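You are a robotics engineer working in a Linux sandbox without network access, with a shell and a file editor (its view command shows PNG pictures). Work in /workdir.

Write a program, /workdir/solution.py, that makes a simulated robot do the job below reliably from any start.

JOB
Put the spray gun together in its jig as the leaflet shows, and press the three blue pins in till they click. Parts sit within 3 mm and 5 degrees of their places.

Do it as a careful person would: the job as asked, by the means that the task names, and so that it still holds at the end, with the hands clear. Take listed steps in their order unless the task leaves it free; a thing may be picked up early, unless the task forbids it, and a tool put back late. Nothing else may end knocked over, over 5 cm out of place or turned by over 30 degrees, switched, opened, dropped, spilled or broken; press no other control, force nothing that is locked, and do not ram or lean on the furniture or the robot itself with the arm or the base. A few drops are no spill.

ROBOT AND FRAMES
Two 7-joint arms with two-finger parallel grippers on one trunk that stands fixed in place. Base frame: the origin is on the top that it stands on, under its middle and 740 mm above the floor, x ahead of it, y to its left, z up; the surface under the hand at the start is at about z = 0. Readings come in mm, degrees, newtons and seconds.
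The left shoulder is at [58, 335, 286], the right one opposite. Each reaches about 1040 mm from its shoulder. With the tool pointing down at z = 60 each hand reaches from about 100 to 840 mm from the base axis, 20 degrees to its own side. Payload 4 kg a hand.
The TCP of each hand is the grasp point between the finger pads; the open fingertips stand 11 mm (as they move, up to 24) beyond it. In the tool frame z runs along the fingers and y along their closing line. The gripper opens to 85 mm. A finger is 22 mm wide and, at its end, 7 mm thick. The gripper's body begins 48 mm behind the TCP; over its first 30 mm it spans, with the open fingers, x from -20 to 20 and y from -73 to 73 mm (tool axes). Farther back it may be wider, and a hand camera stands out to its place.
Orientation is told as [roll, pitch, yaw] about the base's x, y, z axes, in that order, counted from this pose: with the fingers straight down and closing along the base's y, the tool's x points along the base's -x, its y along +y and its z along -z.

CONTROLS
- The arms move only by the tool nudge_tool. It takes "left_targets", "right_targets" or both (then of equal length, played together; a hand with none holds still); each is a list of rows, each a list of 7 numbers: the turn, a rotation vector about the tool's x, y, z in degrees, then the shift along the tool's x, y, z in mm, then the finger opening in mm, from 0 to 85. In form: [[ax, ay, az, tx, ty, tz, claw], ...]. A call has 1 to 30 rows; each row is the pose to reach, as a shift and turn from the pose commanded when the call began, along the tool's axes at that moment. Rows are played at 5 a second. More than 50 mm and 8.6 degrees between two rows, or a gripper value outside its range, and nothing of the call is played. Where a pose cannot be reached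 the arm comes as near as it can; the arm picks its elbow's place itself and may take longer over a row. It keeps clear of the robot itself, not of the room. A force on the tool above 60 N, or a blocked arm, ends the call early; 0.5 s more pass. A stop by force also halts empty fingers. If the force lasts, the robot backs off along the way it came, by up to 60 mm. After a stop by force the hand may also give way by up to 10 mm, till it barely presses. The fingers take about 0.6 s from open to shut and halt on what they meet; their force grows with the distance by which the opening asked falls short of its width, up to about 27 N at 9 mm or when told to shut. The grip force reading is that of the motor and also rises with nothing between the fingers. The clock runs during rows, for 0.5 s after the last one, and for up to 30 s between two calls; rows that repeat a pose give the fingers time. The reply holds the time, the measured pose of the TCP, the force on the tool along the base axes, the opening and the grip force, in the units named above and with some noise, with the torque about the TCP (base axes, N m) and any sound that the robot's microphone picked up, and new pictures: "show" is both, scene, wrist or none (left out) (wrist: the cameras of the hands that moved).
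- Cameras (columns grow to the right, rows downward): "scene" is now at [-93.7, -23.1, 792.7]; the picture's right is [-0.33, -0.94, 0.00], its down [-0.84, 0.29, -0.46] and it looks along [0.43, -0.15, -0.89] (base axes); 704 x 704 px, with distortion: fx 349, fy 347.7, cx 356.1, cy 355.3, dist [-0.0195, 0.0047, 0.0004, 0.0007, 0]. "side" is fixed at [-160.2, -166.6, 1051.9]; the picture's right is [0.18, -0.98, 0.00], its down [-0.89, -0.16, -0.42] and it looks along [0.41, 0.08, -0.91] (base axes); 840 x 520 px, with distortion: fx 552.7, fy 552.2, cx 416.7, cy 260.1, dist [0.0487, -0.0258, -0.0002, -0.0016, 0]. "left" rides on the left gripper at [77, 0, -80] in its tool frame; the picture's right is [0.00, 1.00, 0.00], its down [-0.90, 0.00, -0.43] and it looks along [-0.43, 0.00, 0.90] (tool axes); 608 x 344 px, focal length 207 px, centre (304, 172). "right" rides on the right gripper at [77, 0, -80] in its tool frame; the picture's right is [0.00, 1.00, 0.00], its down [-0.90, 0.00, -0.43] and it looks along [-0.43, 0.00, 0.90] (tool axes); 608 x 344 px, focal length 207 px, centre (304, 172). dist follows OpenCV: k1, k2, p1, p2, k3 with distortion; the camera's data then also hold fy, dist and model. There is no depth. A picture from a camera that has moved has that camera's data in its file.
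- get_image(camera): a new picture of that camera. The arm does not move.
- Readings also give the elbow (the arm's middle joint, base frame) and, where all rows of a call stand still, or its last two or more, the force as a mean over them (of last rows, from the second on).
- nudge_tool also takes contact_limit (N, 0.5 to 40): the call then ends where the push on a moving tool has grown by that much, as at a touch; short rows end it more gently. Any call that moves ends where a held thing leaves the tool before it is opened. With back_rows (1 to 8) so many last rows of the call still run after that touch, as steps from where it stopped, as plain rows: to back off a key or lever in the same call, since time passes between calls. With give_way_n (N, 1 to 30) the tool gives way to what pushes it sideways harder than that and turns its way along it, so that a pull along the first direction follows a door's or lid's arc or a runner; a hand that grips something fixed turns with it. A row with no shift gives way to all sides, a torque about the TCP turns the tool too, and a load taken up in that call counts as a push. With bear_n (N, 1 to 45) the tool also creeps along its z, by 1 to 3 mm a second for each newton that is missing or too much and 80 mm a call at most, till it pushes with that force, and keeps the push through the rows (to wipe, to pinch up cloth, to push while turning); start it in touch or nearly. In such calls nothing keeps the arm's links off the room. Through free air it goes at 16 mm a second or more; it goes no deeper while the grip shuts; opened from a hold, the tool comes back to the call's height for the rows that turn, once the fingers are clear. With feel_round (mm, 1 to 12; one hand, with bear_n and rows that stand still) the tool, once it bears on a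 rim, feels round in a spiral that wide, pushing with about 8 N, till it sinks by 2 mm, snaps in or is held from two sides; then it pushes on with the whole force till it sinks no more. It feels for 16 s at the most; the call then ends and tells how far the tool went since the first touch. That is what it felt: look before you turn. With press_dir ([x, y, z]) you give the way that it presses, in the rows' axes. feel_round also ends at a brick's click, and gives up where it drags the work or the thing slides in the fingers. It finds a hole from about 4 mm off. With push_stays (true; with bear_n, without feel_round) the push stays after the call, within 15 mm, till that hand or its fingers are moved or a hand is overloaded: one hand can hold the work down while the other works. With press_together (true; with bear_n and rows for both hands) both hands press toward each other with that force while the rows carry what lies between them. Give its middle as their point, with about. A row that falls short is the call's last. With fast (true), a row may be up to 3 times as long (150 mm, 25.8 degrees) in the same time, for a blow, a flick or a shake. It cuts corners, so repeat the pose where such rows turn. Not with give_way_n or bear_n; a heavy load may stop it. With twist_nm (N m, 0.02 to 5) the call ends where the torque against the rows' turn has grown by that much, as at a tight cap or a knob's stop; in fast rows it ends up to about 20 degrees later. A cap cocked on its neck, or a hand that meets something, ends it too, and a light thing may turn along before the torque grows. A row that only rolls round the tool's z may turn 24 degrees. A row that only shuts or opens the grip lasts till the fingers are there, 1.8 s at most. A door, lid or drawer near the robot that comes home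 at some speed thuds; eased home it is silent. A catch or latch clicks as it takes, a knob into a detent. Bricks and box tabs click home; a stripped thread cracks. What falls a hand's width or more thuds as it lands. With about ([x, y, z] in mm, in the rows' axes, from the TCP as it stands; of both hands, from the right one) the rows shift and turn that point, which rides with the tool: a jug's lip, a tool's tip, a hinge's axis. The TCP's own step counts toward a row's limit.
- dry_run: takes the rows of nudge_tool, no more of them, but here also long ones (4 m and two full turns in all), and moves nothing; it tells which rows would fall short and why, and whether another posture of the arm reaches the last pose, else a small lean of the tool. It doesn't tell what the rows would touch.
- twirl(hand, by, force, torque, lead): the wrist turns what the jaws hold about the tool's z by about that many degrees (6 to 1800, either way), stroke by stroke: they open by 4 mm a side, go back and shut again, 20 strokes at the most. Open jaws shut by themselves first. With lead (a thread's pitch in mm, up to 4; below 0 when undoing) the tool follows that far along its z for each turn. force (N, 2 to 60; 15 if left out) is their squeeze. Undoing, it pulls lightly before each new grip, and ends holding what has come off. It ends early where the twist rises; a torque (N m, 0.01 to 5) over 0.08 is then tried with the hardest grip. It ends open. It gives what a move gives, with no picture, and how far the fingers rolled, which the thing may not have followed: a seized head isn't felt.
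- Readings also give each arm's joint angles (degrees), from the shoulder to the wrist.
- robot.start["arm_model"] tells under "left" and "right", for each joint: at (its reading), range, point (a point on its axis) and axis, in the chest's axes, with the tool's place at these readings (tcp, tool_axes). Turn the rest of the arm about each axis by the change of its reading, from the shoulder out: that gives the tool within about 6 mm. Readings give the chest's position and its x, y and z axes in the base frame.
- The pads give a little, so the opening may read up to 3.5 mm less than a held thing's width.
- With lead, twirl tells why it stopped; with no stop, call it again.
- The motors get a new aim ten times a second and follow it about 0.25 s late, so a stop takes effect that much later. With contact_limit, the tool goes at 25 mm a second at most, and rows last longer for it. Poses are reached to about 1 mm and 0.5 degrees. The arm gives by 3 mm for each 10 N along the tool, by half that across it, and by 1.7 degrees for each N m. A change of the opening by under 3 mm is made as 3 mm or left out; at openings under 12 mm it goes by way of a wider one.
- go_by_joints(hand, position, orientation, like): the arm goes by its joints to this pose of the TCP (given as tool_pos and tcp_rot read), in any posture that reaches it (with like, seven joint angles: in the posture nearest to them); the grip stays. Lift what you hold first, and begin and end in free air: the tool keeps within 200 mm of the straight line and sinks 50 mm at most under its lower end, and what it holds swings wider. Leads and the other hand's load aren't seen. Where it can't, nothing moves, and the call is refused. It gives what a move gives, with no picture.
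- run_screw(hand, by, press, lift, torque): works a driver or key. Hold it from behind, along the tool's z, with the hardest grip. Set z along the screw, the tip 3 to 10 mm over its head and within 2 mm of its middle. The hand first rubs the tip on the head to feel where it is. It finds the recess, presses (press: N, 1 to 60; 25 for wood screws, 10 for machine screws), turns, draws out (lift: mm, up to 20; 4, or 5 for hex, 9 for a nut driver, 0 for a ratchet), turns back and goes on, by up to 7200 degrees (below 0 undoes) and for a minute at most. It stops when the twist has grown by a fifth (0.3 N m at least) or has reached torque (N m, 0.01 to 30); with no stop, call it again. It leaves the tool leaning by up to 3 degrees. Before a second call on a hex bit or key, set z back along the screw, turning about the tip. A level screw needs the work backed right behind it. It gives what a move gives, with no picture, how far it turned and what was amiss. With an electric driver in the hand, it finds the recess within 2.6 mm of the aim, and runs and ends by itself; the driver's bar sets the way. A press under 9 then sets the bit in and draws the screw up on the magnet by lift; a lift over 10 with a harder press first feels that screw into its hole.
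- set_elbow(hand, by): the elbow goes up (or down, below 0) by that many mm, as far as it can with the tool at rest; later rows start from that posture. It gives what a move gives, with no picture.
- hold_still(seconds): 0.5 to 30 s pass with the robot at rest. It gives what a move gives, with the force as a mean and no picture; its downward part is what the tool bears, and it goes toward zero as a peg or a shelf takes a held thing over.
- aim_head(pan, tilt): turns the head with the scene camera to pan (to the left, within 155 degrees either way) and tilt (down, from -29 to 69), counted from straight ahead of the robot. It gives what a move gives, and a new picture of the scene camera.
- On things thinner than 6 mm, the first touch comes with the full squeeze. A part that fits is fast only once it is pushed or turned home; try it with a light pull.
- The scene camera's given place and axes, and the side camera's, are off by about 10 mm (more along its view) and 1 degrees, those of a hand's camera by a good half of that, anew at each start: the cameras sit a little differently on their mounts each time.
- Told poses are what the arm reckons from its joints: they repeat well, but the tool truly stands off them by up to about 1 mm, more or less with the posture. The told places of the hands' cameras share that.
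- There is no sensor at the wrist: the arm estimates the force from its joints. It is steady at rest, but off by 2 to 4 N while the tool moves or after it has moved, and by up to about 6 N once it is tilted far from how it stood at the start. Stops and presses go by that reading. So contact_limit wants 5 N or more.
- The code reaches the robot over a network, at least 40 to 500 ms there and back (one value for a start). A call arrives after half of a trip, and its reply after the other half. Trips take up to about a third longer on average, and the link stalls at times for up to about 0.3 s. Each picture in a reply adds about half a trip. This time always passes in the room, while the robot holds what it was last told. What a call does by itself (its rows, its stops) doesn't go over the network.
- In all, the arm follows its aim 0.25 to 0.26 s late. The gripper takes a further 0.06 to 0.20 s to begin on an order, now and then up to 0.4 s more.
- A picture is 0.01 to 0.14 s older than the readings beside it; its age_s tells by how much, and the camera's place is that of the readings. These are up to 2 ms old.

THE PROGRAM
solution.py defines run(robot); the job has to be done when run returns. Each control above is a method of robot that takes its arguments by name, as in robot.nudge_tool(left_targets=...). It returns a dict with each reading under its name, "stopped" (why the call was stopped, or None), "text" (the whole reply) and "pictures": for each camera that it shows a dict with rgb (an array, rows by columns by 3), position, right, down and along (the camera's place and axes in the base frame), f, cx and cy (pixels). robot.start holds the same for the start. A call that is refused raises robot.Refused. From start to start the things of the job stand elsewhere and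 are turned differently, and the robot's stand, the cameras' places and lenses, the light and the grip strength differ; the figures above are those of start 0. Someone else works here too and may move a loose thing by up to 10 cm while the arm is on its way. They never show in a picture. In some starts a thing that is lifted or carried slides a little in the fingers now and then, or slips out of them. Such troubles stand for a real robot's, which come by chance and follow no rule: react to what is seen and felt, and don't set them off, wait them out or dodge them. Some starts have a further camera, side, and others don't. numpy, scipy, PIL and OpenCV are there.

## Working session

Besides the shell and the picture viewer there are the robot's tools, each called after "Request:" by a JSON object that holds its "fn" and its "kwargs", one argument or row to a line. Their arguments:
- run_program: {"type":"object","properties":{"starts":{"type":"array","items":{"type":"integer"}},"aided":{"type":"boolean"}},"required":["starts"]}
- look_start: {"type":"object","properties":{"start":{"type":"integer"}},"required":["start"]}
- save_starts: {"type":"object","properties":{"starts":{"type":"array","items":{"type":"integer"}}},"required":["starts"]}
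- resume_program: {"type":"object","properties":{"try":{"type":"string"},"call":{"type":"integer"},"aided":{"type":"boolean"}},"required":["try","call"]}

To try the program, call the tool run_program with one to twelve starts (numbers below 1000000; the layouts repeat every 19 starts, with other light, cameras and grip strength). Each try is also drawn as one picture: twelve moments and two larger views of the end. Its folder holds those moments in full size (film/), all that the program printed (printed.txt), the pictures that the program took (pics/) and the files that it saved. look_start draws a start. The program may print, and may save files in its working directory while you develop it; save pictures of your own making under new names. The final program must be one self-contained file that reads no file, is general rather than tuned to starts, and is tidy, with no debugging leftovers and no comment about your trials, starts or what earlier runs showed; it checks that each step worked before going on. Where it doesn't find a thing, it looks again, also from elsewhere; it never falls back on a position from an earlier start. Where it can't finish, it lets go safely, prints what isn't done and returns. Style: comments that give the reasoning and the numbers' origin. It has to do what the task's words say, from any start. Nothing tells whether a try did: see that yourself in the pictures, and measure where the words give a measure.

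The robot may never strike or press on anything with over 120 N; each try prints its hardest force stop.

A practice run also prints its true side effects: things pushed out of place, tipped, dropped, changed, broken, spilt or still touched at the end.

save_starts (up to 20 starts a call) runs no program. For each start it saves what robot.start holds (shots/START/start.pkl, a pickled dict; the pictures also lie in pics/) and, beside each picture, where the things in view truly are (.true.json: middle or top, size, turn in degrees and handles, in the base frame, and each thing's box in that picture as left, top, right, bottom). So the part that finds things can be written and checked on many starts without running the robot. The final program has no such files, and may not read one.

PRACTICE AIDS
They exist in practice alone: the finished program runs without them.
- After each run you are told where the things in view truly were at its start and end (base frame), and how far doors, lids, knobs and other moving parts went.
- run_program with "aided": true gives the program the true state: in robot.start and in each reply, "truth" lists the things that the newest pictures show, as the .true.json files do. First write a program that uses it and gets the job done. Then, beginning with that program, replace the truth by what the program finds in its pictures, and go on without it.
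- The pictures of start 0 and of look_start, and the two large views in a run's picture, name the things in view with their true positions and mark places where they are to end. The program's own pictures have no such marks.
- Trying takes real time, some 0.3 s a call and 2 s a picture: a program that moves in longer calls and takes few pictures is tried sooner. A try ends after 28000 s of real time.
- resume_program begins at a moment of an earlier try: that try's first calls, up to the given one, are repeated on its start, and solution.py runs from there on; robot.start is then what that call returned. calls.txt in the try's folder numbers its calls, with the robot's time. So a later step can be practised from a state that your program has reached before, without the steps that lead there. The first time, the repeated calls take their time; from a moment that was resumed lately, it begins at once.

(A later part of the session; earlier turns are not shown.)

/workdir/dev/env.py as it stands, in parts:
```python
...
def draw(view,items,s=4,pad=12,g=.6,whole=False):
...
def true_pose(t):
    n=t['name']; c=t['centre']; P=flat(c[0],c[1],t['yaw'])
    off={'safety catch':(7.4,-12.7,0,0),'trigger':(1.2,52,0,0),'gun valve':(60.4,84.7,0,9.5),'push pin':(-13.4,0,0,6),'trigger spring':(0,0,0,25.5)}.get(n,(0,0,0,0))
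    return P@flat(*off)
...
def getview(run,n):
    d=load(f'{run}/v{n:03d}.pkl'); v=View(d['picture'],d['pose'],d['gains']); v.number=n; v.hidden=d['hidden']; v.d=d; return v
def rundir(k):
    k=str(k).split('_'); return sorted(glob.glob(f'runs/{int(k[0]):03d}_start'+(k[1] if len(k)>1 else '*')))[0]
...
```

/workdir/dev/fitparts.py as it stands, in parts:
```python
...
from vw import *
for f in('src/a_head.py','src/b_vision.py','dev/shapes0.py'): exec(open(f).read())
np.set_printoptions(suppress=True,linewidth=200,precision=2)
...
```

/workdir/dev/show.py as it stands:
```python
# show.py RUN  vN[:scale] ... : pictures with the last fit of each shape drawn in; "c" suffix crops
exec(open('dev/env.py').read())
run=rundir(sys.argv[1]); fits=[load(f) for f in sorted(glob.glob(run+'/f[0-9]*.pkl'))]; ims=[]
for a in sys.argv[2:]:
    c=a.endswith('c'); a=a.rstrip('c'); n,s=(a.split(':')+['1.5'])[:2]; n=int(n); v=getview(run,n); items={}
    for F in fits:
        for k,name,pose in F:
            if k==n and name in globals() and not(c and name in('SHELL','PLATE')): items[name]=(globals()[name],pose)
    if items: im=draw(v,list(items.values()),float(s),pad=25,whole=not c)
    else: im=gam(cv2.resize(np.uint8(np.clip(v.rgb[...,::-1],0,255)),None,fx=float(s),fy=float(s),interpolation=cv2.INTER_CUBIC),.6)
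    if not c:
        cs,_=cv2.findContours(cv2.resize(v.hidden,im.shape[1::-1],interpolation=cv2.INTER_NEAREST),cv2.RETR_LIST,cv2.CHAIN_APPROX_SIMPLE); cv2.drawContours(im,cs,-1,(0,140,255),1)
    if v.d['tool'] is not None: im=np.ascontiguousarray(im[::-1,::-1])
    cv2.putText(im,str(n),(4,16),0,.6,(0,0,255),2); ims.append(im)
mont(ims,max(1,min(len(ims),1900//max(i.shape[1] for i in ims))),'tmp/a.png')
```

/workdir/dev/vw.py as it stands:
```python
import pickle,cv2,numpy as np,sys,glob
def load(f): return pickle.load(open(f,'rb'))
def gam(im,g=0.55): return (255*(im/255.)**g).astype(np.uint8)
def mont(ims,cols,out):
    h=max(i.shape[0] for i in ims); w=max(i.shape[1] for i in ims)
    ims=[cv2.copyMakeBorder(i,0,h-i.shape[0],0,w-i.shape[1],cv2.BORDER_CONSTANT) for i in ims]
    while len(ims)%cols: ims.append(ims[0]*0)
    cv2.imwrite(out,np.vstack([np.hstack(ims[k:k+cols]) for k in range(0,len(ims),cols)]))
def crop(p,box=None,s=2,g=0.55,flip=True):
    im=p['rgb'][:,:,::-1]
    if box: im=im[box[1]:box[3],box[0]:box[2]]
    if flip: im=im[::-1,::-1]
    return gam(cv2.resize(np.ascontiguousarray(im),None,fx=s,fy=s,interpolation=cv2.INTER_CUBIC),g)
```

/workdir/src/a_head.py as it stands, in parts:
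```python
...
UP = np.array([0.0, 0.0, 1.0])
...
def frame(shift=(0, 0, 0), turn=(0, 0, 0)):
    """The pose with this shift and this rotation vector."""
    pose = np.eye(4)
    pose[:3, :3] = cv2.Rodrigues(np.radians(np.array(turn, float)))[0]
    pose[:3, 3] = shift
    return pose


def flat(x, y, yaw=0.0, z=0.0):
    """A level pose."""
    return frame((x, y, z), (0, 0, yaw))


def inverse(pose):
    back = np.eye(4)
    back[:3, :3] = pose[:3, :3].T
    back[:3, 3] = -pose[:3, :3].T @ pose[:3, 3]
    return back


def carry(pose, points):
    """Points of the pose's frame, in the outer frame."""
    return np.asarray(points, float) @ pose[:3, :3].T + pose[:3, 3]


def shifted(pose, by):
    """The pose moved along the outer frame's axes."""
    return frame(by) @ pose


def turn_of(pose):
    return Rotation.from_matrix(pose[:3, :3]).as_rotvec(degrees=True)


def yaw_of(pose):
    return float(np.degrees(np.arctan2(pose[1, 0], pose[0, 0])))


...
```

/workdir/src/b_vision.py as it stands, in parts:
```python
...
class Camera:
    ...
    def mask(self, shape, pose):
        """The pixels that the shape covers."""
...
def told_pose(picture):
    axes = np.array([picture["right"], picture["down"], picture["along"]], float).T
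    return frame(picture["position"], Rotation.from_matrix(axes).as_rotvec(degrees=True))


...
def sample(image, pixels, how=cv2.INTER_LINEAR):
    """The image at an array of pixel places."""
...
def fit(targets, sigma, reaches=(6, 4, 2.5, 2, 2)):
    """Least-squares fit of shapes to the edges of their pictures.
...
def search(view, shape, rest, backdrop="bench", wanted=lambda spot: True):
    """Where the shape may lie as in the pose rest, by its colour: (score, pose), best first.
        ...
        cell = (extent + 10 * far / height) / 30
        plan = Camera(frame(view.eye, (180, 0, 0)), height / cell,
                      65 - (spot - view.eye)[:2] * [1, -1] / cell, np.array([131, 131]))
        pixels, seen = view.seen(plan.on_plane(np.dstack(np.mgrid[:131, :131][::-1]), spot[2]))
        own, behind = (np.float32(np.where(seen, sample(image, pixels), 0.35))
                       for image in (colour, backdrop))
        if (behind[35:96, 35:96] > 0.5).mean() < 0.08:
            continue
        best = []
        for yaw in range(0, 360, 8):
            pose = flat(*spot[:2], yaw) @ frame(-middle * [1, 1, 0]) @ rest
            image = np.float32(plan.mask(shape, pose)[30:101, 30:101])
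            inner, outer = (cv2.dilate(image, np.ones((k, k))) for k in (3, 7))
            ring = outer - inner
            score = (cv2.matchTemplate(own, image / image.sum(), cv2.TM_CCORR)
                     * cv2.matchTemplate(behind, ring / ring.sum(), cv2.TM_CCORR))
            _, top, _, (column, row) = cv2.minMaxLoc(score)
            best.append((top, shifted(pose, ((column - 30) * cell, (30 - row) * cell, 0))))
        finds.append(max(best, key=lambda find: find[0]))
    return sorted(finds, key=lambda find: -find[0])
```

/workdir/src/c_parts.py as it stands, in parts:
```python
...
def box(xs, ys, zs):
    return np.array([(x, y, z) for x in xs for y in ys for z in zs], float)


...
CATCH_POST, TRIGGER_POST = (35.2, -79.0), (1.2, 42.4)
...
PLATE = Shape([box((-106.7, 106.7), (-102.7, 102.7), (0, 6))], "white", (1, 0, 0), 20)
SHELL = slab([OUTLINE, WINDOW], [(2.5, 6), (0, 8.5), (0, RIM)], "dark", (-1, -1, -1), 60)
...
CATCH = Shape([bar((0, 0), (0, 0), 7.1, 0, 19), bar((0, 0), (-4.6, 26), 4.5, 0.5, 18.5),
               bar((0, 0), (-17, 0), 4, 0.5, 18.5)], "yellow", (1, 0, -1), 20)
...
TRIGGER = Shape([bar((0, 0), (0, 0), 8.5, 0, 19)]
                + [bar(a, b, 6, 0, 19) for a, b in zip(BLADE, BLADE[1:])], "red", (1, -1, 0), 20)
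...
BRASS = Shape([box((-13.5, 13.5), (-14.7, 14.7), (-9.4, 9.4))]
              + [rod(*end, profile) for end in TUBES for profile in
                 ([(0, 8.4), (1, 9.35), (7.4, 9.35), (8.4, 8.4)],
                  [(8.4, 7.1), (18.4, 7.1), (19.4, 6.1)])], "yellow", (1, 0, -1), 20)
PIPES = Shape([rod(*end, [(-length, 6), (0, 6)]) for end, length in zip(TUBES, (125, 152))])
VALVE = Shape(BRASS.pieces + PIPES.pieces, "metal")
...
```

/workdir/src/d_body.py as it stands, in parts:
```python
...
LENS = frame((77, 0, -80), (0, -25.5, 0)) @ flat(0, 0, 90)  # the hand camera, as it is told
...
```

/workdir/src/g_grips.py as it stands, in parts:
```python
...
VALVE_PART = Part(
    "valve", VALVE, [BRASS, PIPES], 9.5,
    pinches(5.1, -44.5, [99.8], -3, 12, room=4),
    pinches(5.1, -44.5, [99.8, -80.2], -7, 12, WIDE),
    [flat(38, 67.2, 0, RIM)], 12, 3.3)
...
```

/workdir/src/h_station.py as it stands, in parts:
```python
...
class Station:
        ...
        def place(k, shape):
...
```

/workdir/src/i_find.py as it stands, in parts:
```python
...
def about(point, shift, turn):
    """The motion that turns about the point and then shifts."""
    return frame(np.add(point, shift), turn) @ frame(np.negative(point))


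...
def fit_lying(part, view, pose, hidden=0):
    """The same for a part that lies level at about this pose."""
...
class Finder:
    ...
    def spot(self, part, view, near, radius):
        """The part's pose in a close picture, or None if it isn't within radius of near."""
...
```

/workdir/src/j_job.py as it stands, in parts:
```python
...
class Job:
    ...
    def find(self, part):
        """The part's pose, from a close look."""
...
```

View /workdir/tmp/a.png

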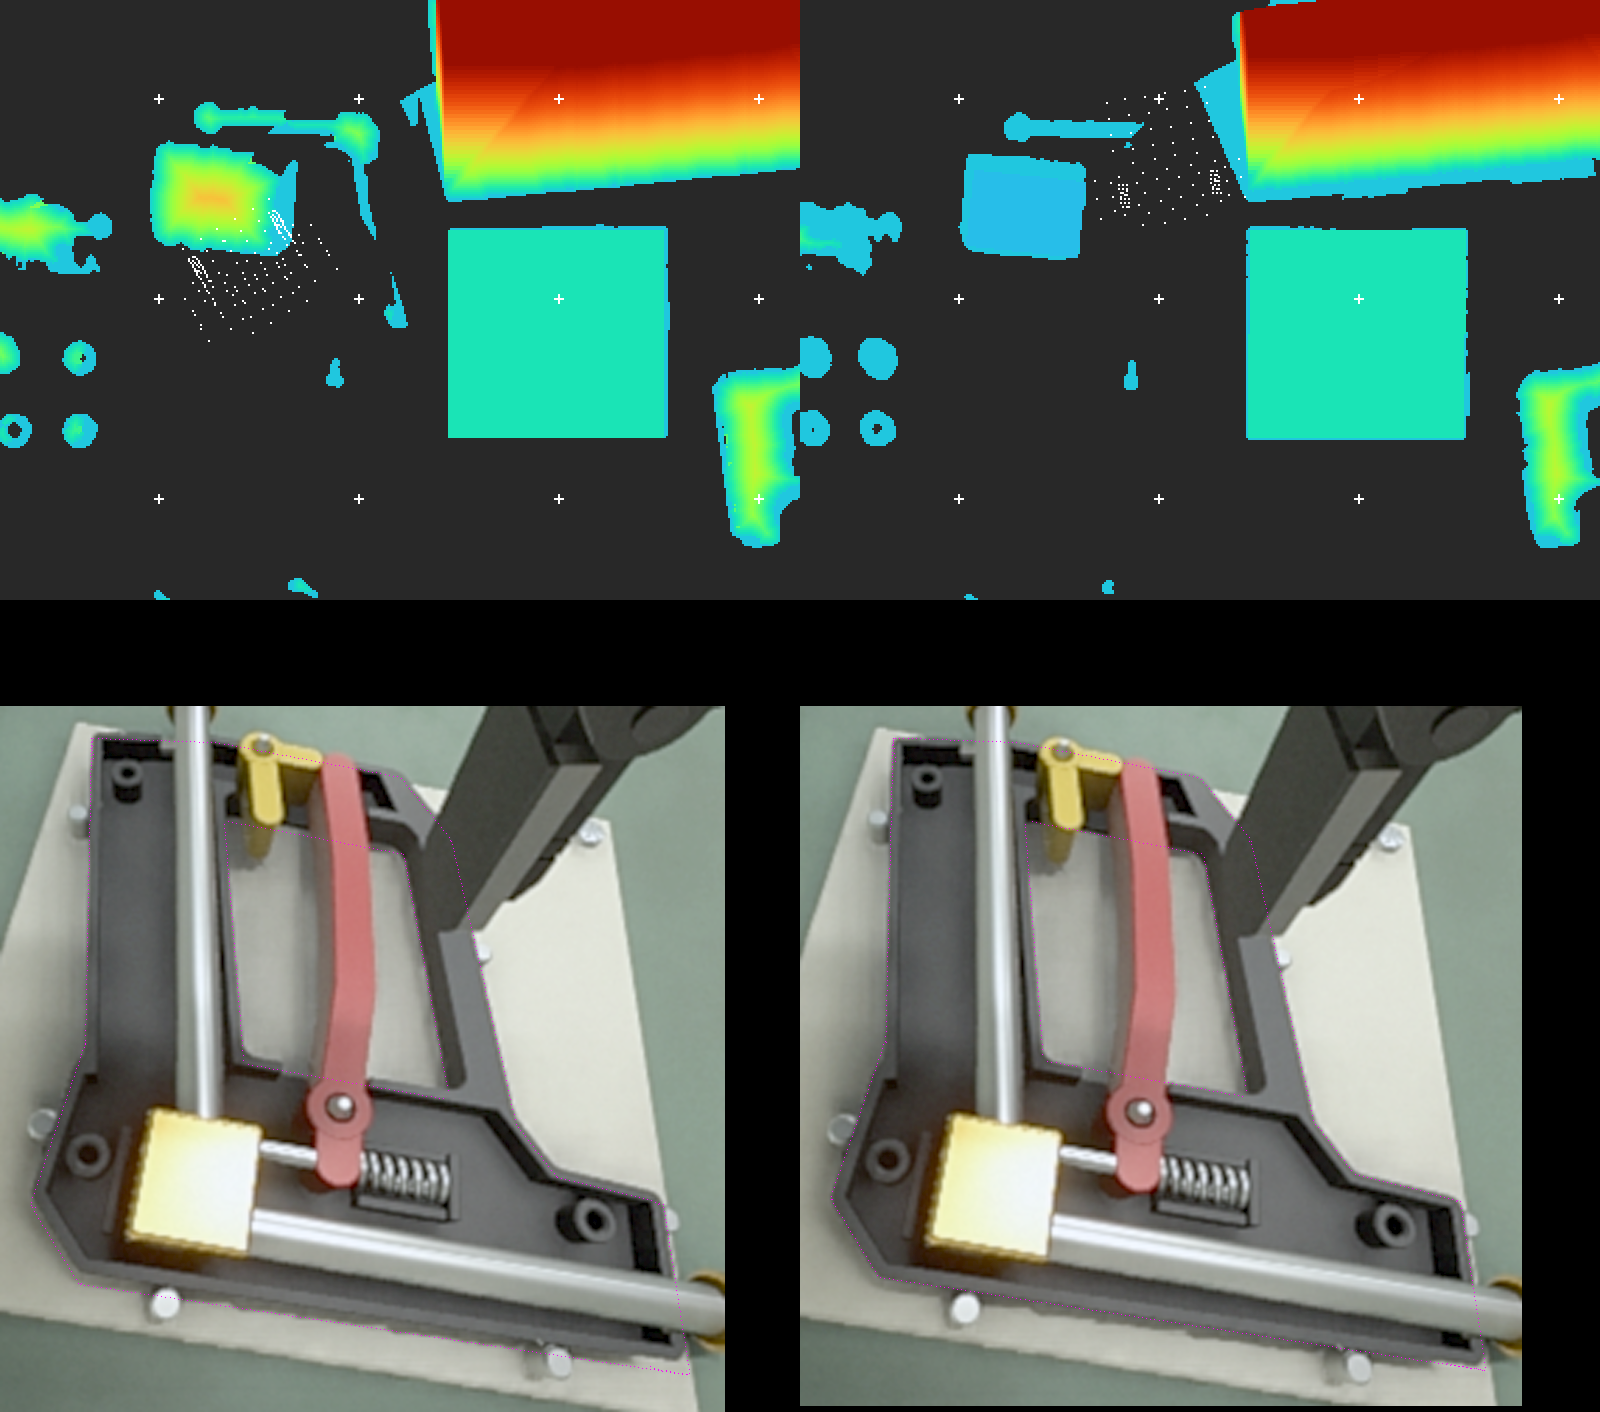

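```bash
cd /workdir; python3 - <<'E'
exec(open('dev/env.py').read())
R=rundir('9_0'); ims=[]
J=flat(364.94,-197.56,-90.3)
for n in (94,98):
    v=getview(R,n); print(v.d['jig'][:3,3],yaw_of(v.d['jig']),v.eye, v.d['picture'].get('age_s'))
    tp=told_pose(v.d['picture']); print('told vs lens', (inverse(v.d['tool']@LENS)@tp)[:3,3], turn_of(inverse(v.d['tool']@LENS)@tp))
    im=draw(v,[(SHELL,J),(PLATE,J)],3.6,whole=True)[::-1,::-1]; ims.append(np.ascontiguousarray(im[700:1238,600:1800]))
mont(ims,1,'tmp/a.png')
E
```

```text
[ 365.31 -197.99    0.55] -90.17172619592776 [ 460.86 -230.54  155.19] 0.027
told vs lens [ 0.28 -0.48 -1.04] [0.03 0.03 0.04]
[ 365.42 -197.55    0.1 ] -90.55491842762787 [ 454.5  -241.24  171.78] 0.043
told vs lens [ 0.09 -1.16 -0.69] [-0.01  0.04  0.04]
```

View /workdir/tmp/a.png

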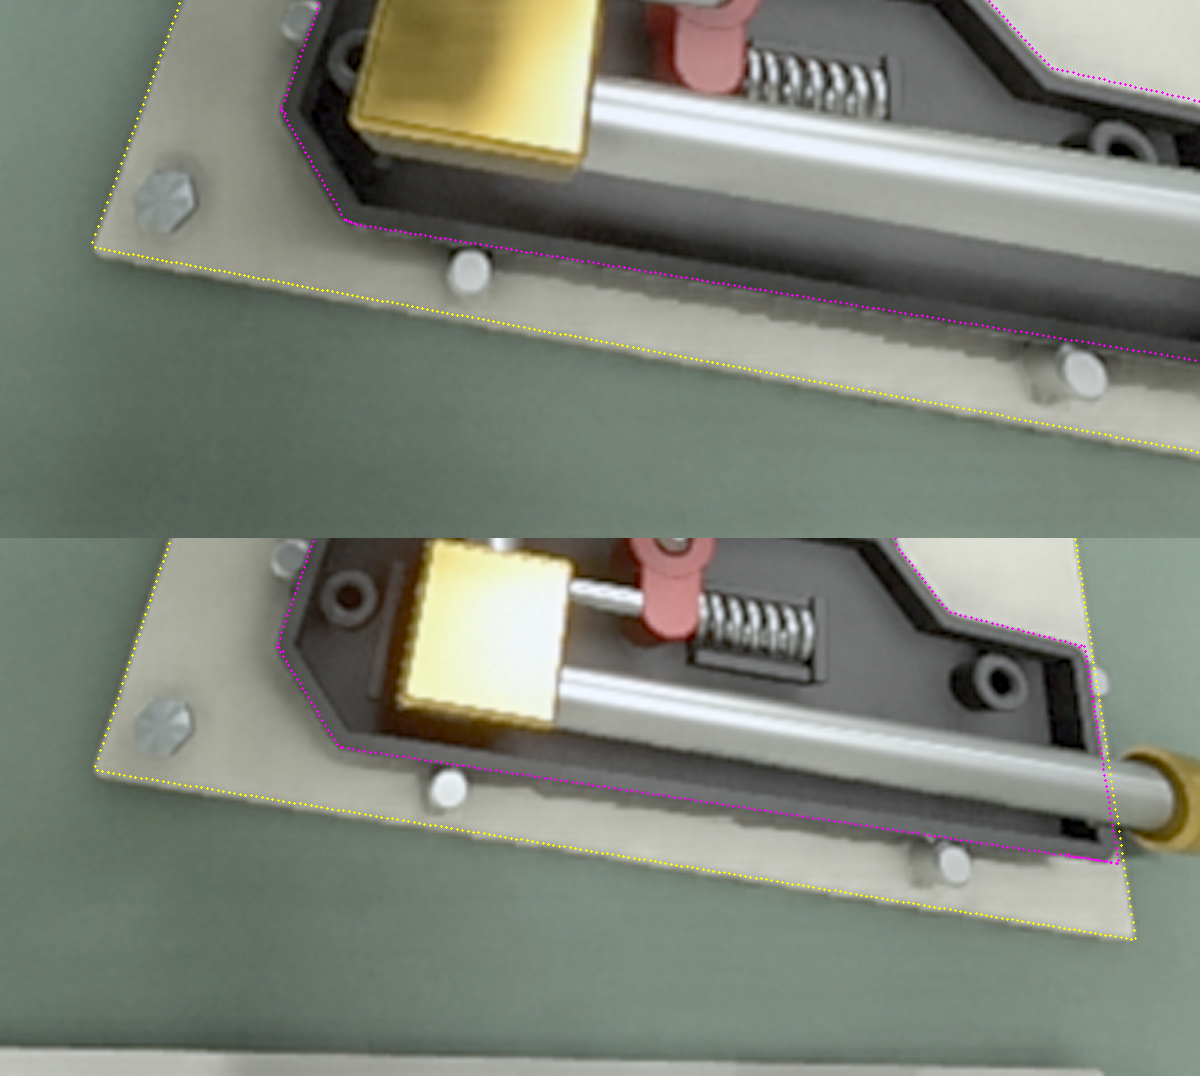

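```bash
cd /workdir; python3 - <<'E'
exec(open('dev/env.py').read())
R=rundir('9_0'); ims=[]
for n in (5,54,62,68,84,87,94,98,107):
    try: v=getview(R,n)
    except: continue
    G=box(np.arange(620,440,-.5),np.arange(20,-160,-.5),(0,)).reshape(360,360,3)
    px,seen=v.seen(G); im=gam(np.uint8(np.clip(sample(v.rgb,px)[...,::-1],0,255)),.6); im[~seen]//=3
    im=np.ascontiguousarray(im)
    for x in (500,550,600):
        for y in (-50,-100): cv2.drawMarker(im,(int((20-y)*2),int((620-x)*2)),(0,0,255),cv2.MARKER_CROSS,9)
    cv2.putText(im,str(n),(4,16),0,.6,(0,0,255),2); ims.append(im)
mont(ims,5,'tmp/a.png')
E
```

```text
(no output)
```

View /workdir/tmp/a.png

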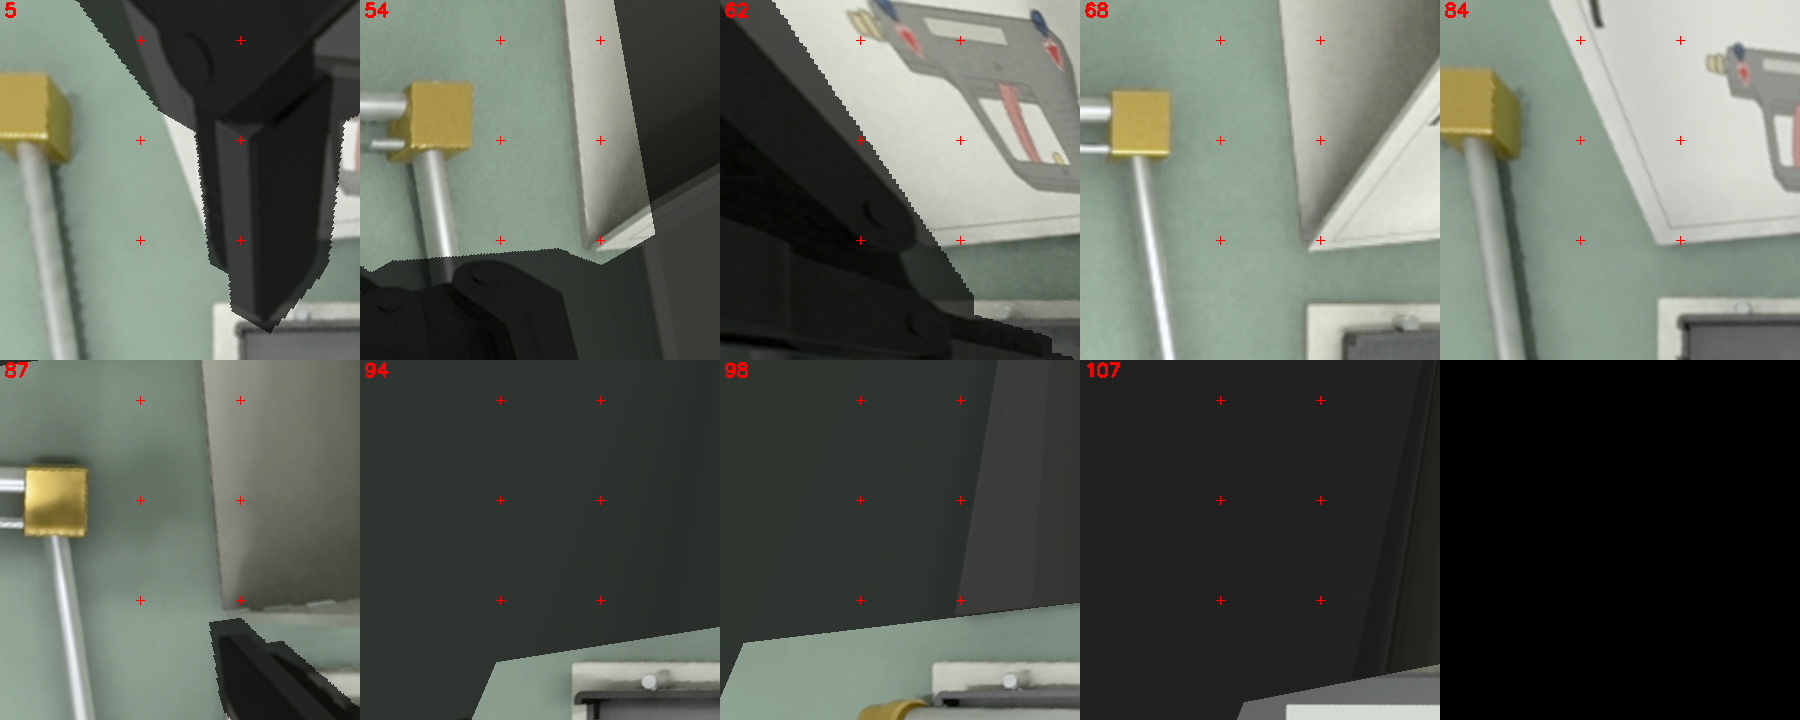

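```bash
cd /workdir; head -12 runs/009_start2/calls.txt | cut -c1-150; tail -3 runs/009_start2/calls.txt | cut -c1-200; cat > dev/t_shell.py <<'E'
exec(open('dev/env.py').read())
J={'9_0':flat(364.94,-197.56,-90.3),'9_2':flat(364.59,-147.58,-90.9),'8_0':flat(364.97,-197.48,-90.3),'7':flat(365.08,-197.59,-90.2)}
for r,jig in J.items():
    R=rundir(r); fits=[load(f) for f in sorted(glob.glob(R+'/f[0-9]*.pkl'))]
    ns=[(F[0][0],F[0][1]) for F in fits if len(F)==1 and F[0][1] in('SHELL','GUN') and F[0][0]>13]
    for n,nm in ns:
        v=getview(R,n); case=globals()[nm]
        hid=v.hidden.copy()
        for F in fits:
            for k,name,p in F:
                if k==n and name in('CATCH','TRIGGER','BRASS','PIPES') or (k==n and name=='COVER' and v.d['load'] is not None): hid|=cv2.dilate(v.mask(globals()[name],p),np.ones((9,9)))
        for sh,p in ((CATCH,flat(*CATCH_POST,0,10)),(TRIGGER,flat(*TRIGGER_POST,0,10))): hid|=cv2.dilate(v.mask(sh,jig@p),np.ones((7,7)))
        out=f'{r} {n:3d} '
        x,c,s=fit([(v,case,lambda x:jig@flat(*x),hid)],(1.5,1.5,.5,.7),(5,3,2,2)); out+=f'{x} {s[0]:.2f} | '
        x,c,s=fit([(v,case,lambda x:jig@flat(*x),hid)],(1,1,.4,.7),(2.5,2,1.5,1.5)); out+=f'{x} {s[0]:.2f} | '
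        h2=hid|cv2.dilate(v.mask(case,jig),np.ones((5,5)))
        x,c,s=fit([(v,PLATE,lambda x:jig@flat(*x),h2)],(1,1,.4,.7),(4,2.5,2,1.5)); out+=f'{x} {c[0]} {s[0]:.2f}'
        print(out)
E
python3 dev/t_shell.py
```

```text
1 1.4 s aim_head
2 1.8 s get_image
3 17.4 s go_by_joints
4 19.5 s go_by_joints
5 19.6 s get_image
6 24.6 s go_by_joints
7 24.8 s get_image
8 30.2 s go_by_joints
9 35.2 s go_by_joints
10 35.4 s get_image
11 40.4 s go_by_joints
12 40.6 s get_image
187 571.5 s nudge_tool
188 573.0 s nudge_tool
189 575.1 s nudge_tool
9_0  32 [-0.04 -0.24  0.34  0.18] 0.95 | [-0.03 -0.23  0.33  0.19] 0.95 | [ 0.14  0.98  0.38 -0.43] 210 1.00
9_0  36 [ 0.28 -0.63  0.25  0.49] 0.87 | [ 0.28 -0.62  0.23  0.49] 0.87 | [ 0.1   0.94  0.39 -0.23] 181 0.99
9_0  48 [ 0.3  -0.52  0.34 -0.03] 0.89 | [ 0.3  -0.52  0.34 -0.04] 0.89 | [ 0.02  0.07  0.51 -0.78] 260 1.00
9_0  52 [ 0.39 -0.08  0.2   0.33] 0.84 | [ 0.39 -0.08  0.19  0.32] 0.84 | [ 0.24 -0.26  0.47 -0.32] 256 1.00
9_0  62 [0.43 0.34 0.1  0.54] 0.84 | [0.43 0.34 0.1  0.54] 0.85 | [ 0.12  0.42  0.41 -0.14] 180 1.00
9_0  66 [0.43 0.37 0.13 0.55] 0.84 | [0.44 0.37 0.13 0.56] 0.85 | [ 0.02  0.42  0.43 -0.16] 189 0.99
9_0  94 [-0.02  0.48 -0.26  0.1 ] 0.73 | [-0.02  0.48 -0.25  0.09] 0.72 | [-0.11  0.91  0.13 -0.19] 296 1.00
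9_0  98 [ 0.25  0.32 -0.02  0.48] 0.62 | [ 0.25  0.31 -0.02  0.49] 0.64 | [ 0.12  0.65  0.08 -0.03] 275 1.00
9_0 107 [-0.03  0.22 -0.09  0.53] 0.90 | [-0.07  0.09 -0.07  0.46] 0.90 | [-0.24  1.13 -0.02 -0.02] 186 1.00
9_2  21 [ 1.48  0.63 -0.39 -0.65] 0.93 | [ 1.44  0.61 -0.33 -0.66] 0.94 | [ 1.65  1.09 -0.4  -0.82] 198 1.00
9_2  25 [ 1.52 -0.11  0.11  0.26] 0.89 | [ 1.51 -0.1   0.11  0.26] 0.90 | [1.05 0.44 0.03 0.15] 166 1.00
9_2  36 [ 0.43 -0.17  0.18  0.38] 0.89 | [ 0.43 -0.17  0.18  0.38] 0.89 | [ 0.23  0.23  0.11 -0.04] 257 1.00
9_2  40 [0.46 0.01 0.16 0.31] 0.80 | [0.46 0.01 0.16 0.31] 0.81 | [ 0.33  0.25  0.09 -0.13] 249 1.00
9_2  51 [-0.05 -0.5   0.17  0.98] 0.73 | [-0.04 -0.51  0.16  0.98] 0.73 | [-0.74 -0.19  0.18  0.58] 181 1.00
9_2  55 [ 0.43 -0.64  0.18  0.75] 0.78 | [ 0.45 -0.65  0.16  0.75] 0.79 | [ 0.41 -0.32  0.2   0.36] 193 1.00
9_2 150 [0.91 0.19 1.14 0.97] 0.92 | [ 2.56  1.47  0.72 -2.09] 0.75 | [0.53 1.43 1.05 0.57] 124 0.90
9_2 161 [1.09 0.93 1.04 0.1 ] 0.81 | [1.09 0.92 1.03 0.09] 0.81 | [ 0.92  1.4   0.96 -0.6 ] 283 1.00
9_2 165 [-0.23  0.46  0.82  0.76] 0.74 | [-0.23  0.45  0.81  0.76] 0.75 | [ 0.52  1.33  0.91 -0.  ] 287 0.99
9_2 178 [-0.89  0.23  0.04  0.03] 0.94 | [-0.77 -0.01  0.04  0.14] 0.94 | [-0.01  0.75  0.13 -0.35] 136 0.99
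9_2 182 [-0.67  0.32  0.32  1.32] 0.87 | [-0.68  0.32  0.32  1.27] 0.87 | [ 0.08  0.81  0.13 -0.03] 277 1.00
8_0  33 [ 0.28 -0.17  0.24  0.44] 0.95 | [ 0.29 -0.17  0.23  0.44] 0.95 | [ 0.41  0.99  0.27 -0.06] 209 1.00
8_0  37 [ 0.63 -0.98  0.27  0.36] 0.89 | [ 0.63 -0.96  0.26  0.36] 0.90 | [ 0.38  0.59  0.23 -0.3 ] 180 1.00
8_0  51 [ 0.47 -0.93  0.28  0.79] 0.88 | [ 0.47 -0.92  0.28  0.78] 0.88 | [ 0.3  -0.26  0.28  0.01] 263 1.00
8_0  55 [ 0.49 -0.62  0.31  0.53] 0.83 | [ 0.49 -0.62  0.31  0.52] 0.83 | [ 0.23 -0.06  0.34 -0.11] 257 1.00
8_0  65 [ 1.06 -0.83  0.27  0.61] 0.83 | [ 1.06 -0.83  0.27  0.62] 0.85 | [ 0.74 -0.04  0.31 -0.07] 184 1.00
7  33 [-0.15 -0.41  0.2   0.26] 0.94 | [-0.14 -0.4   0.19  0.26] 0.93 | [-0.06  0.8   0.24 -0.23] 211 1.00
7  37 [ 0.21 -1.14  0.19  0.4 ] 0.89 | [ 0.21 -1.12  0.18  0.4 ] 0.89 | [ 0.07  0.44  0.28 -0.32] 180 1.00
7  51 [ 0.52 -0.72  0.26  0.57] 0.89 | [ 0.52 -0.72  0.26  0.57] 0.89 | [ 0.39 -0.08  0.35 -0.2 ] 264 1.00
7  55 [ 0.29 -0.65  0.19  0.4 ] 0.84 | [ 0.29 -0.65  0.19  0.4 ] 0.85 | [ 0.09 -0.19  0.28 -0.25] 260 1.00
```

```bash
cd /workdir; python3 - <<'E'
s=open('dev/t_shell.py').read()
i=s.index("        x,c,s=fit([(v,case,lambda x:jig@flat(*x),hid)],(1.5")
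s=s[:i]+'''        h2=hid|cv2.dilate(v.mask(case,jig),np.ones((5,5)))
        x,c,s=fit([(v,PLATE,lambda x:jig@flat(*x[:4]),h2),(v,case,lambda x:jig@flat(*x[:4])@flat(*x[4:]),hid)],(1.5,1.5,.7,.7,.5,.5,.3),(3.5,2.5,2,1.5)); out+=f'{x} {c} {np.round(s,2)}'
        print(out)
'''
open('dev/t_shell.py','w').write(s)
E
python3 dev/t_shell.py
```

```text
9_0  32 [ 0.14  0.93  0.39 -0.33 -0.25 -1.    0.02] [211, 184] [1.   0.95]
9_0  36 [ 0.12  0.84  0.39  0.06  0.16 -1.3  -0.12] [181, 287] [0.99 0.87]
9_0  48 [ 0.01  0.04  0.5  -0.67  0.38 -0.46 -0.13] [261, 295] [1.   0.88]
9_0  52 [ 0.22 -0.25  0.44 -0.17  0.1   0.24 -0.25] [256, 356] [1.   0.83]
9_0  62 [ 0.88  0.43  0.21  0.41 -0.45 -0.07 -0.12] [184, 433] [0.92 0.85]
9_0  66 [ 0.63  0.36  0.32  0.44 -0.2   0.01 -0.2 ] [191, 454] [0.93 0.85]
9_0  94 [-0.1   0.9   0.14 -0.13 -0.04 -0.44 -0.39] [294, 327] [1.   0.73]
9_0  98 [ 0.13  0.63  0.11  0.09 -0.05 -0.31 -0.04] [276, 349] [1.   0.62]
9_0 107 [-0.24  1.12 -0.02  0.   -0.34 -0.08 -0.05] [186, 67] [1.  0.9]
9_2  21 [ 1.66  1.09 -0.41 -0.79 -0.15 -0.4  -0.01] [198, 172] [1.   0.95]
9_2  25 [ 1.09  0.43  0.03  0.21  0.41 -0.49  0.08] [166, 324] [1.   0.91]
9_2  36 [ 0.23  0.21  0.11  0.05  0.25 -0.33  0.1 ] [257, 284] [1.  0.9]
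9_2  40 [ 0.31  0.23  0.08 -0.01  0.12 -0.19  0.06] [249, 365] [1.   0.82]
9_2  51 [-0.39 -0.15  0.1   0.79  0.27 -0.31  0.08] [183, 444] [0.99 0.74]
9_2  55 [ 0.5  -0.26  0.19  0.5  -0.2  -0.33  0.02] [193, 449] [1.   0.79]
9_2 150 [ 0.24  1.31  1.06  0.86  0.65 -1.09  0.16] [125, 208] [0.88 0.91]
9_2 161 [ 1.02  1.39  0.98 -0.44 -0.2  -0.44  0.1 ] [283, 311] [1.   0.83]
9_2 165 [ 0.63  1.3   0.92  0.21 -1.01 -0.78  0.03] [288, 339] [0.99 0.73]
9_2 178 [-0.02  0.74  0.14 -0.33 -1.11 -0.19 -0.11] [136, 70] [0.99 0.96]
9_2 182 [ 0.1   0.81  0.15  0.1  -0.76 -0.33  0.2 ] [279, 411] [1.   0.69]
8_0  33 [ 0.42  0.95  0.28  0.04 -0.19 -0.99  0.01] [210, 181] [1.   0.95]
8_0  37 [ 0.4   0.49  0.23  0.    0.22 -1.28  0.03] [182, 291] [1.   0.89]
8_0  51 [ 0.29 -0.29  0.28  0.08  0.29 -0.53  0.03] [263, 294] [1.   0.89]
8_0  55 [ 0.22 -0.08  0.32  0.04  0.2  -0.47 -0.01] [256, 358] [1.   0.83]
8_0  65 [ 1.45 -0.07  0.17  0.47 -0.39 -0.74  0.08] [187, 438] [0.93 0.84]
7  33 [-0.05  0.75  0.23 -0.12 -0.16 -1.04  0.02] [211, 183] [1.   0.95]
7  37 [ 0.05  0.32  0.27  0.01  0.13 -1.3  -0.06] [181, 293] [1.   0.89]
7  51 [ 0.38 -0.11  0.35 -0.12  0.22 -0.49 -0.02] [263, 297] [1.   0.89]
7  55 [ 0.04 -0.22  0.24 -0.03  0.21 -0.39 -0.08] [259, 359] [1.   0.86]
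```

```bash
cd /workdir; python3 - <<'E'
s=open('src/b_vision.py').read()
old=s[s.index("        best = []\n        for yaw in range(0, 360, 8):"):s.index("    return sorted(finds, key=lambda find: -find[0])")]
new='''
        def match(yaw):
            pose = flat(*spot[:2], yaw) @ frame(-middle * [1, 1, 0]) @ rest
            image = np.float32(plan.mask(shape, pose)[30:101, 30:101])
            inner, outer = (cv2.dilate(image, np.ones((k, k))) for k in (3, 7))
            ring = outer - inner
            score = (cv2.matchTemplate(own, image / image.sum(), cv2.TM_CCORR)
                     * cv2.matchTemplate(behind, ring / ring.sum(), cv2.TM_CCORR))
            _, top, _, (column, row) = cv2.minMaxLoc(score)
            return top, yaw, shifted(pose, ((column - 30) * cell, (30 - row) * cell, 0))

        rough = max(map(match, range(0, 360, 9)))[1]
        finds.append(max(map(match, rough + np.arange(-4.5, 5, 1.5)))[::2])
'''
s=s.replace(old,new)
open('src/b_vision.py','w').write(s)
E
cat > dev/t_valve.py <<'E'
exec(open('dev/env.py').read())
ims=[]
for r,ns,T in (('9_0',(68,84,87),true_pose(dict(name='gun valve',centre=(471,55),yaw=-91))),('9_2',(57,85,95,97,106,143,145),true_pose(dict(name='gun valve',centre=(377,95),yaw=-90)))):
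    R=rundir(r)
    for n in ns:
        v=getview(R,n); t=time.time()
        F=search(v,VALVE,flat(0,0,0,9.5),None)[:2]; out=f'{r} {n} {time.time()-t:.1f}s'
        for sc,p in F:
            q,sh=fit_lying(VALVE_PART,v,p); d=inverse(T)@q; d0=inverse(T)@p
            out+=f' | {sc:.2f} {d0[:2,3]} {yaw_of(d0):.1f} -> {sh:.2f} {d[:2,3]} {yaw_of(d):.1f}'
        print(out)
        if n in(68,87,57,145): ims.append(draw(v,[(BRASS,T),(PIPES,T)],3.6 if n in (68,57) else 2))
mont(ims,2,'tmp/a.png')
E
python3 dev/t_valve.py
```

```text
9_0 68 0.2s | 0.47 [-1.06 -2.24] -0.5 -> 0.34 [-0.89 -1.64] 0.3
9_0 84 0.4s | 0.52 [ 3.91 -2.23] -2.0 -> 0.68 [-0.26  0.06] -0.1 | 0.46 [ 114.58 -267.11] 179.5 -> 0.12 [ 125.07 -274.15] -175.4
9_0 87 0.3s | 0.55 [-3.32 -2.41] 1.0 -> 0.60 [-0.26 -1.25] -0.2 | 0.51 [ 3.83 -3.61] -0.5 -> 0.59 [-0.26 -1.27] -0.2
9_2 57 0.6s | 0.52 [ 1.43 -2.85] -1.5 -> 0.27 [ 0.9  -0.73] -0.6 | 0.47 [  97.14 -177.6 ] 177.0 -> 0.17 [ 105.09 -181.25] 179.5
9_2 85 0.3s | 0.46 [100.18 -14.18] 85.5 -> 0.23 [ 92.44 -17.52] 89.9 | 0.41 [ 92.29 -16.79] -9.0 -> 0.25 [ 86.49 -14.03] -9.9
9_2 95 0.5s | 0.29 [-406.78 -180.87] 178.5 -> 0.19 [-404.21 -186.64] -178.5 | 0.28 [-402.33 -183.52] -177.0 -> 0.17 [-406.12 -185.98] -176.0
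9_2 97 0.2s | 0.51 [-3.75 -1.  ] 1.5 -> 0.32 [ 0.32 -1.37] -0.7
9_2 106 0.2s | 0.39 [-3.01 -1.16] -0.0 -> 0.42 [-2.33  0.48] -0.6
9_2 143 0.3s | 0.39 [2.44 2.04] 1.5 -> 0.59 [-0.29 -1.4 ] 0.1 | 0.36 [-2.59 -1.41] -0.0 -> 0.58 [-0.35 -1.38] 0.1
9_2 145 0.3s | 0.55 [-1.13 -3.73] 1.5 -> 0.44 [ 0.15 -6.84] 0.5 | 0.52 [-2.78 -1.96] -0.0 -> 0.66 [-0.08 -1.38] 0.1
```

View /workdir/tmp/a.png

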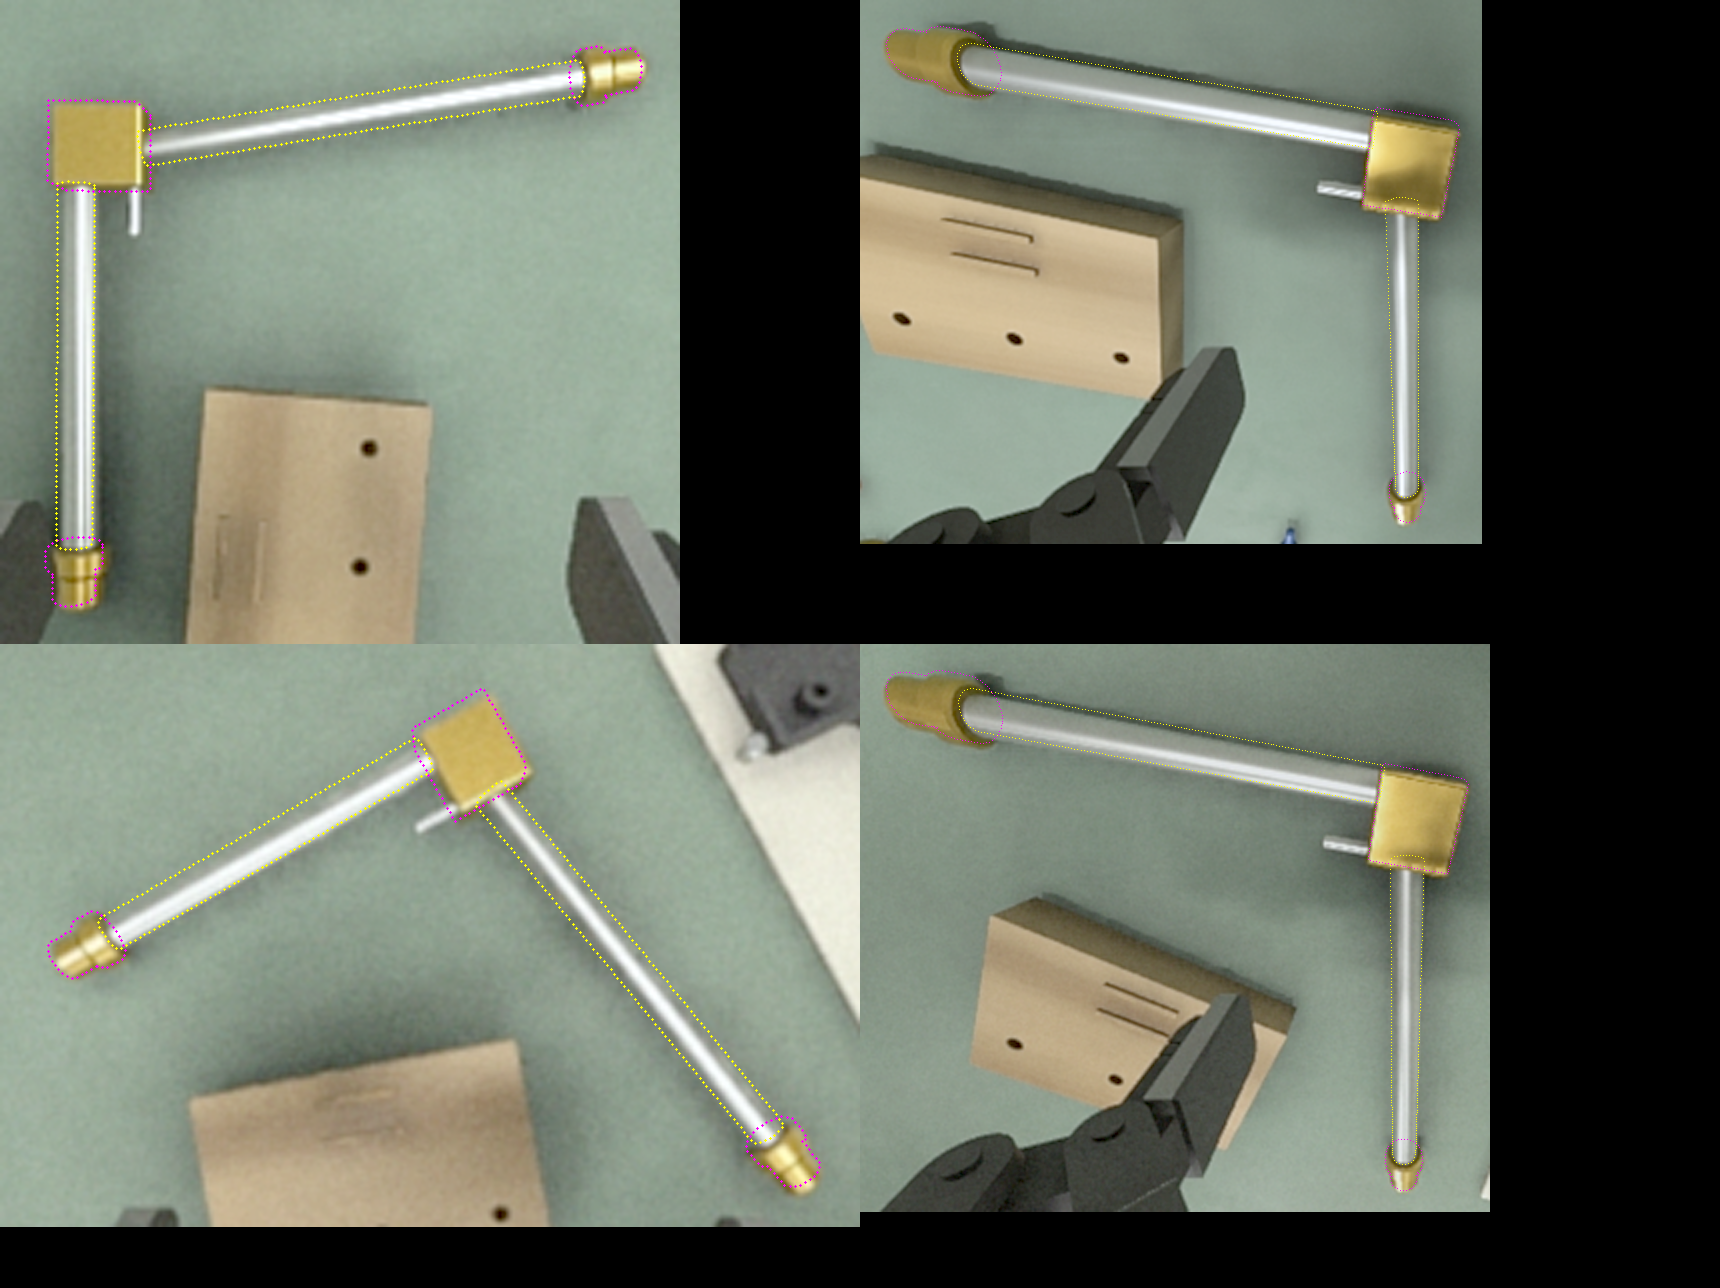

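```bash
cd /workdir; cat > dev/t_valve.py <<'E'
exec(open('dev/env.py').read())
def fb(v,pose,log,reaches):
    rgb=v.rgb
    if log: v.rgb=np.float32(110*np.log(np.maximum(rgb,0)+15))
    middle=carry(pose,VALVE.middle); place=lambda x: about(middle,x[:3],x[3]*UP)@pose
    x,c,s=fit([(v,BRASS,place,v.hidden|cv2.dilate(v.mask(PIPES,pose),np.ones((3,3))))],(4,4,.2,3),reaches)
    v.rgb=rgb
    return place(x),s[0],c[0]
for r,ns,T in (('9_0',(68,84,87),true_pose(dict(name='gun valve',centre=(471,55),yaw=-91))),('9_2',(57,85,95,97,106,143,145),true_pose(dict(name='gun valve',centre=(377,95),yaw=-90)))):
    R=rundir(r)
    for n in ns:
        v=getview(R,n); t=time.time()
        F=search(v,VALVE,flat(0,0,0,9.5),None)[:2]
        for sc,p in F:
            out=f'{r} {n} {sc:.2f}'
            for log in (0,1):
                q,sh,c=fb(v,p,log,(10,7,5,3,2,2)); d=inverse(T)@q
                out+=f' | {c} {sh:.2f} {d[:2,3]} {yaw_of(d):.1f}'
            print(out)
E
python3 dev/t_valve.py
```

```text
9_0 68 0.47 | 62 0.69 [-0.91 -1.55] 0.2 | 59 0.73 [-0.58 -1.12] 0.3
9_0 84 0.52 | 64 0.81 [-0.49  0.04] 0.2 | 64 0.73 [-0.76 -0.34] 0.3
9_0 84 0.46 | 84 0.02 [ 121.63 -269.74] -177.8 | 77 0.00 [ 114.58 -267.11] 179.5
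9_0 87 0.55 | 135 0.79 [-0.27 -1.1 ] -0.1 | 133 0.75 [-0.54 -2.01] -0.5
9_0 87 0.51 | 128 0.77 [-0.27 -1.13] -0.1 | 127 0.81 [-0.4  -1.99] -0.5
9_2 57 0.52 | 69 0.70 [ 0.95 -2.71] -0.6 | 67 0.75 [ 1.17 -2.99] -0.6
9_2 57 0.47 | 77 0.06 [  97.58 -177.12] 177.4 | 79 0.09 [  90.53 -172.05] 175.6
9_2 85 0.46 | 73 0.00 [100.18 -14.18] 85.5 | 73 0.00 [100.18 -14.18] 85.5
9_2 85 0.41 | 75 0.00 [ 92.29 -16.79] -9.0 | 75 0.00 [ 92.29 -16.79] -9.0
9_2 95 0.29 | 70 0.17 [-404.63 -186.77] -179.6 | 71 0.14 [-403.39 -186.65] -179.2
9_2 95 0.28 | 64 0.20 [-404.44 -186.36] -177.0 | 63 0.19 [-405.09 -186.1 ] -177.3
9_2 97 0.51 | 71 0.79 [ 0.24 -2.54] -0.5 | 72 0.83 [ 0.33 -2.53] -0.4
9_2 106 0.39 | 64 0.67 [-3.04 -0.08] -0.8 | 66 0.85 [-3.51  0.04] -0.6
9_2 143 0.39 | 61 0.52 [-0.71 -1.28] -0.0 | 61 0.62 [-0.9  -1.56] -0.1
9_2 143 0.36 | 63 0.54 [-0.76 -0.95] 0.1 | 64 0.70 [-0.98 -1.48] -0.1
9_2 145 0.55 | 127 0.87 [-0.23 -1.45] -0.0 | 126 0.72 [-0.38 -0.97] 0.2
9_2 145 0.52 | 139 0.90 [-0.22 -1.53] -0.0 | 133 0.76 [-0.7  -0.96] 0.2
```

```bash
cd /workdir; python3 dev/show.py 9_2 171:2.2c 182:2.4c 178:2c
```

```text
(no output)
```

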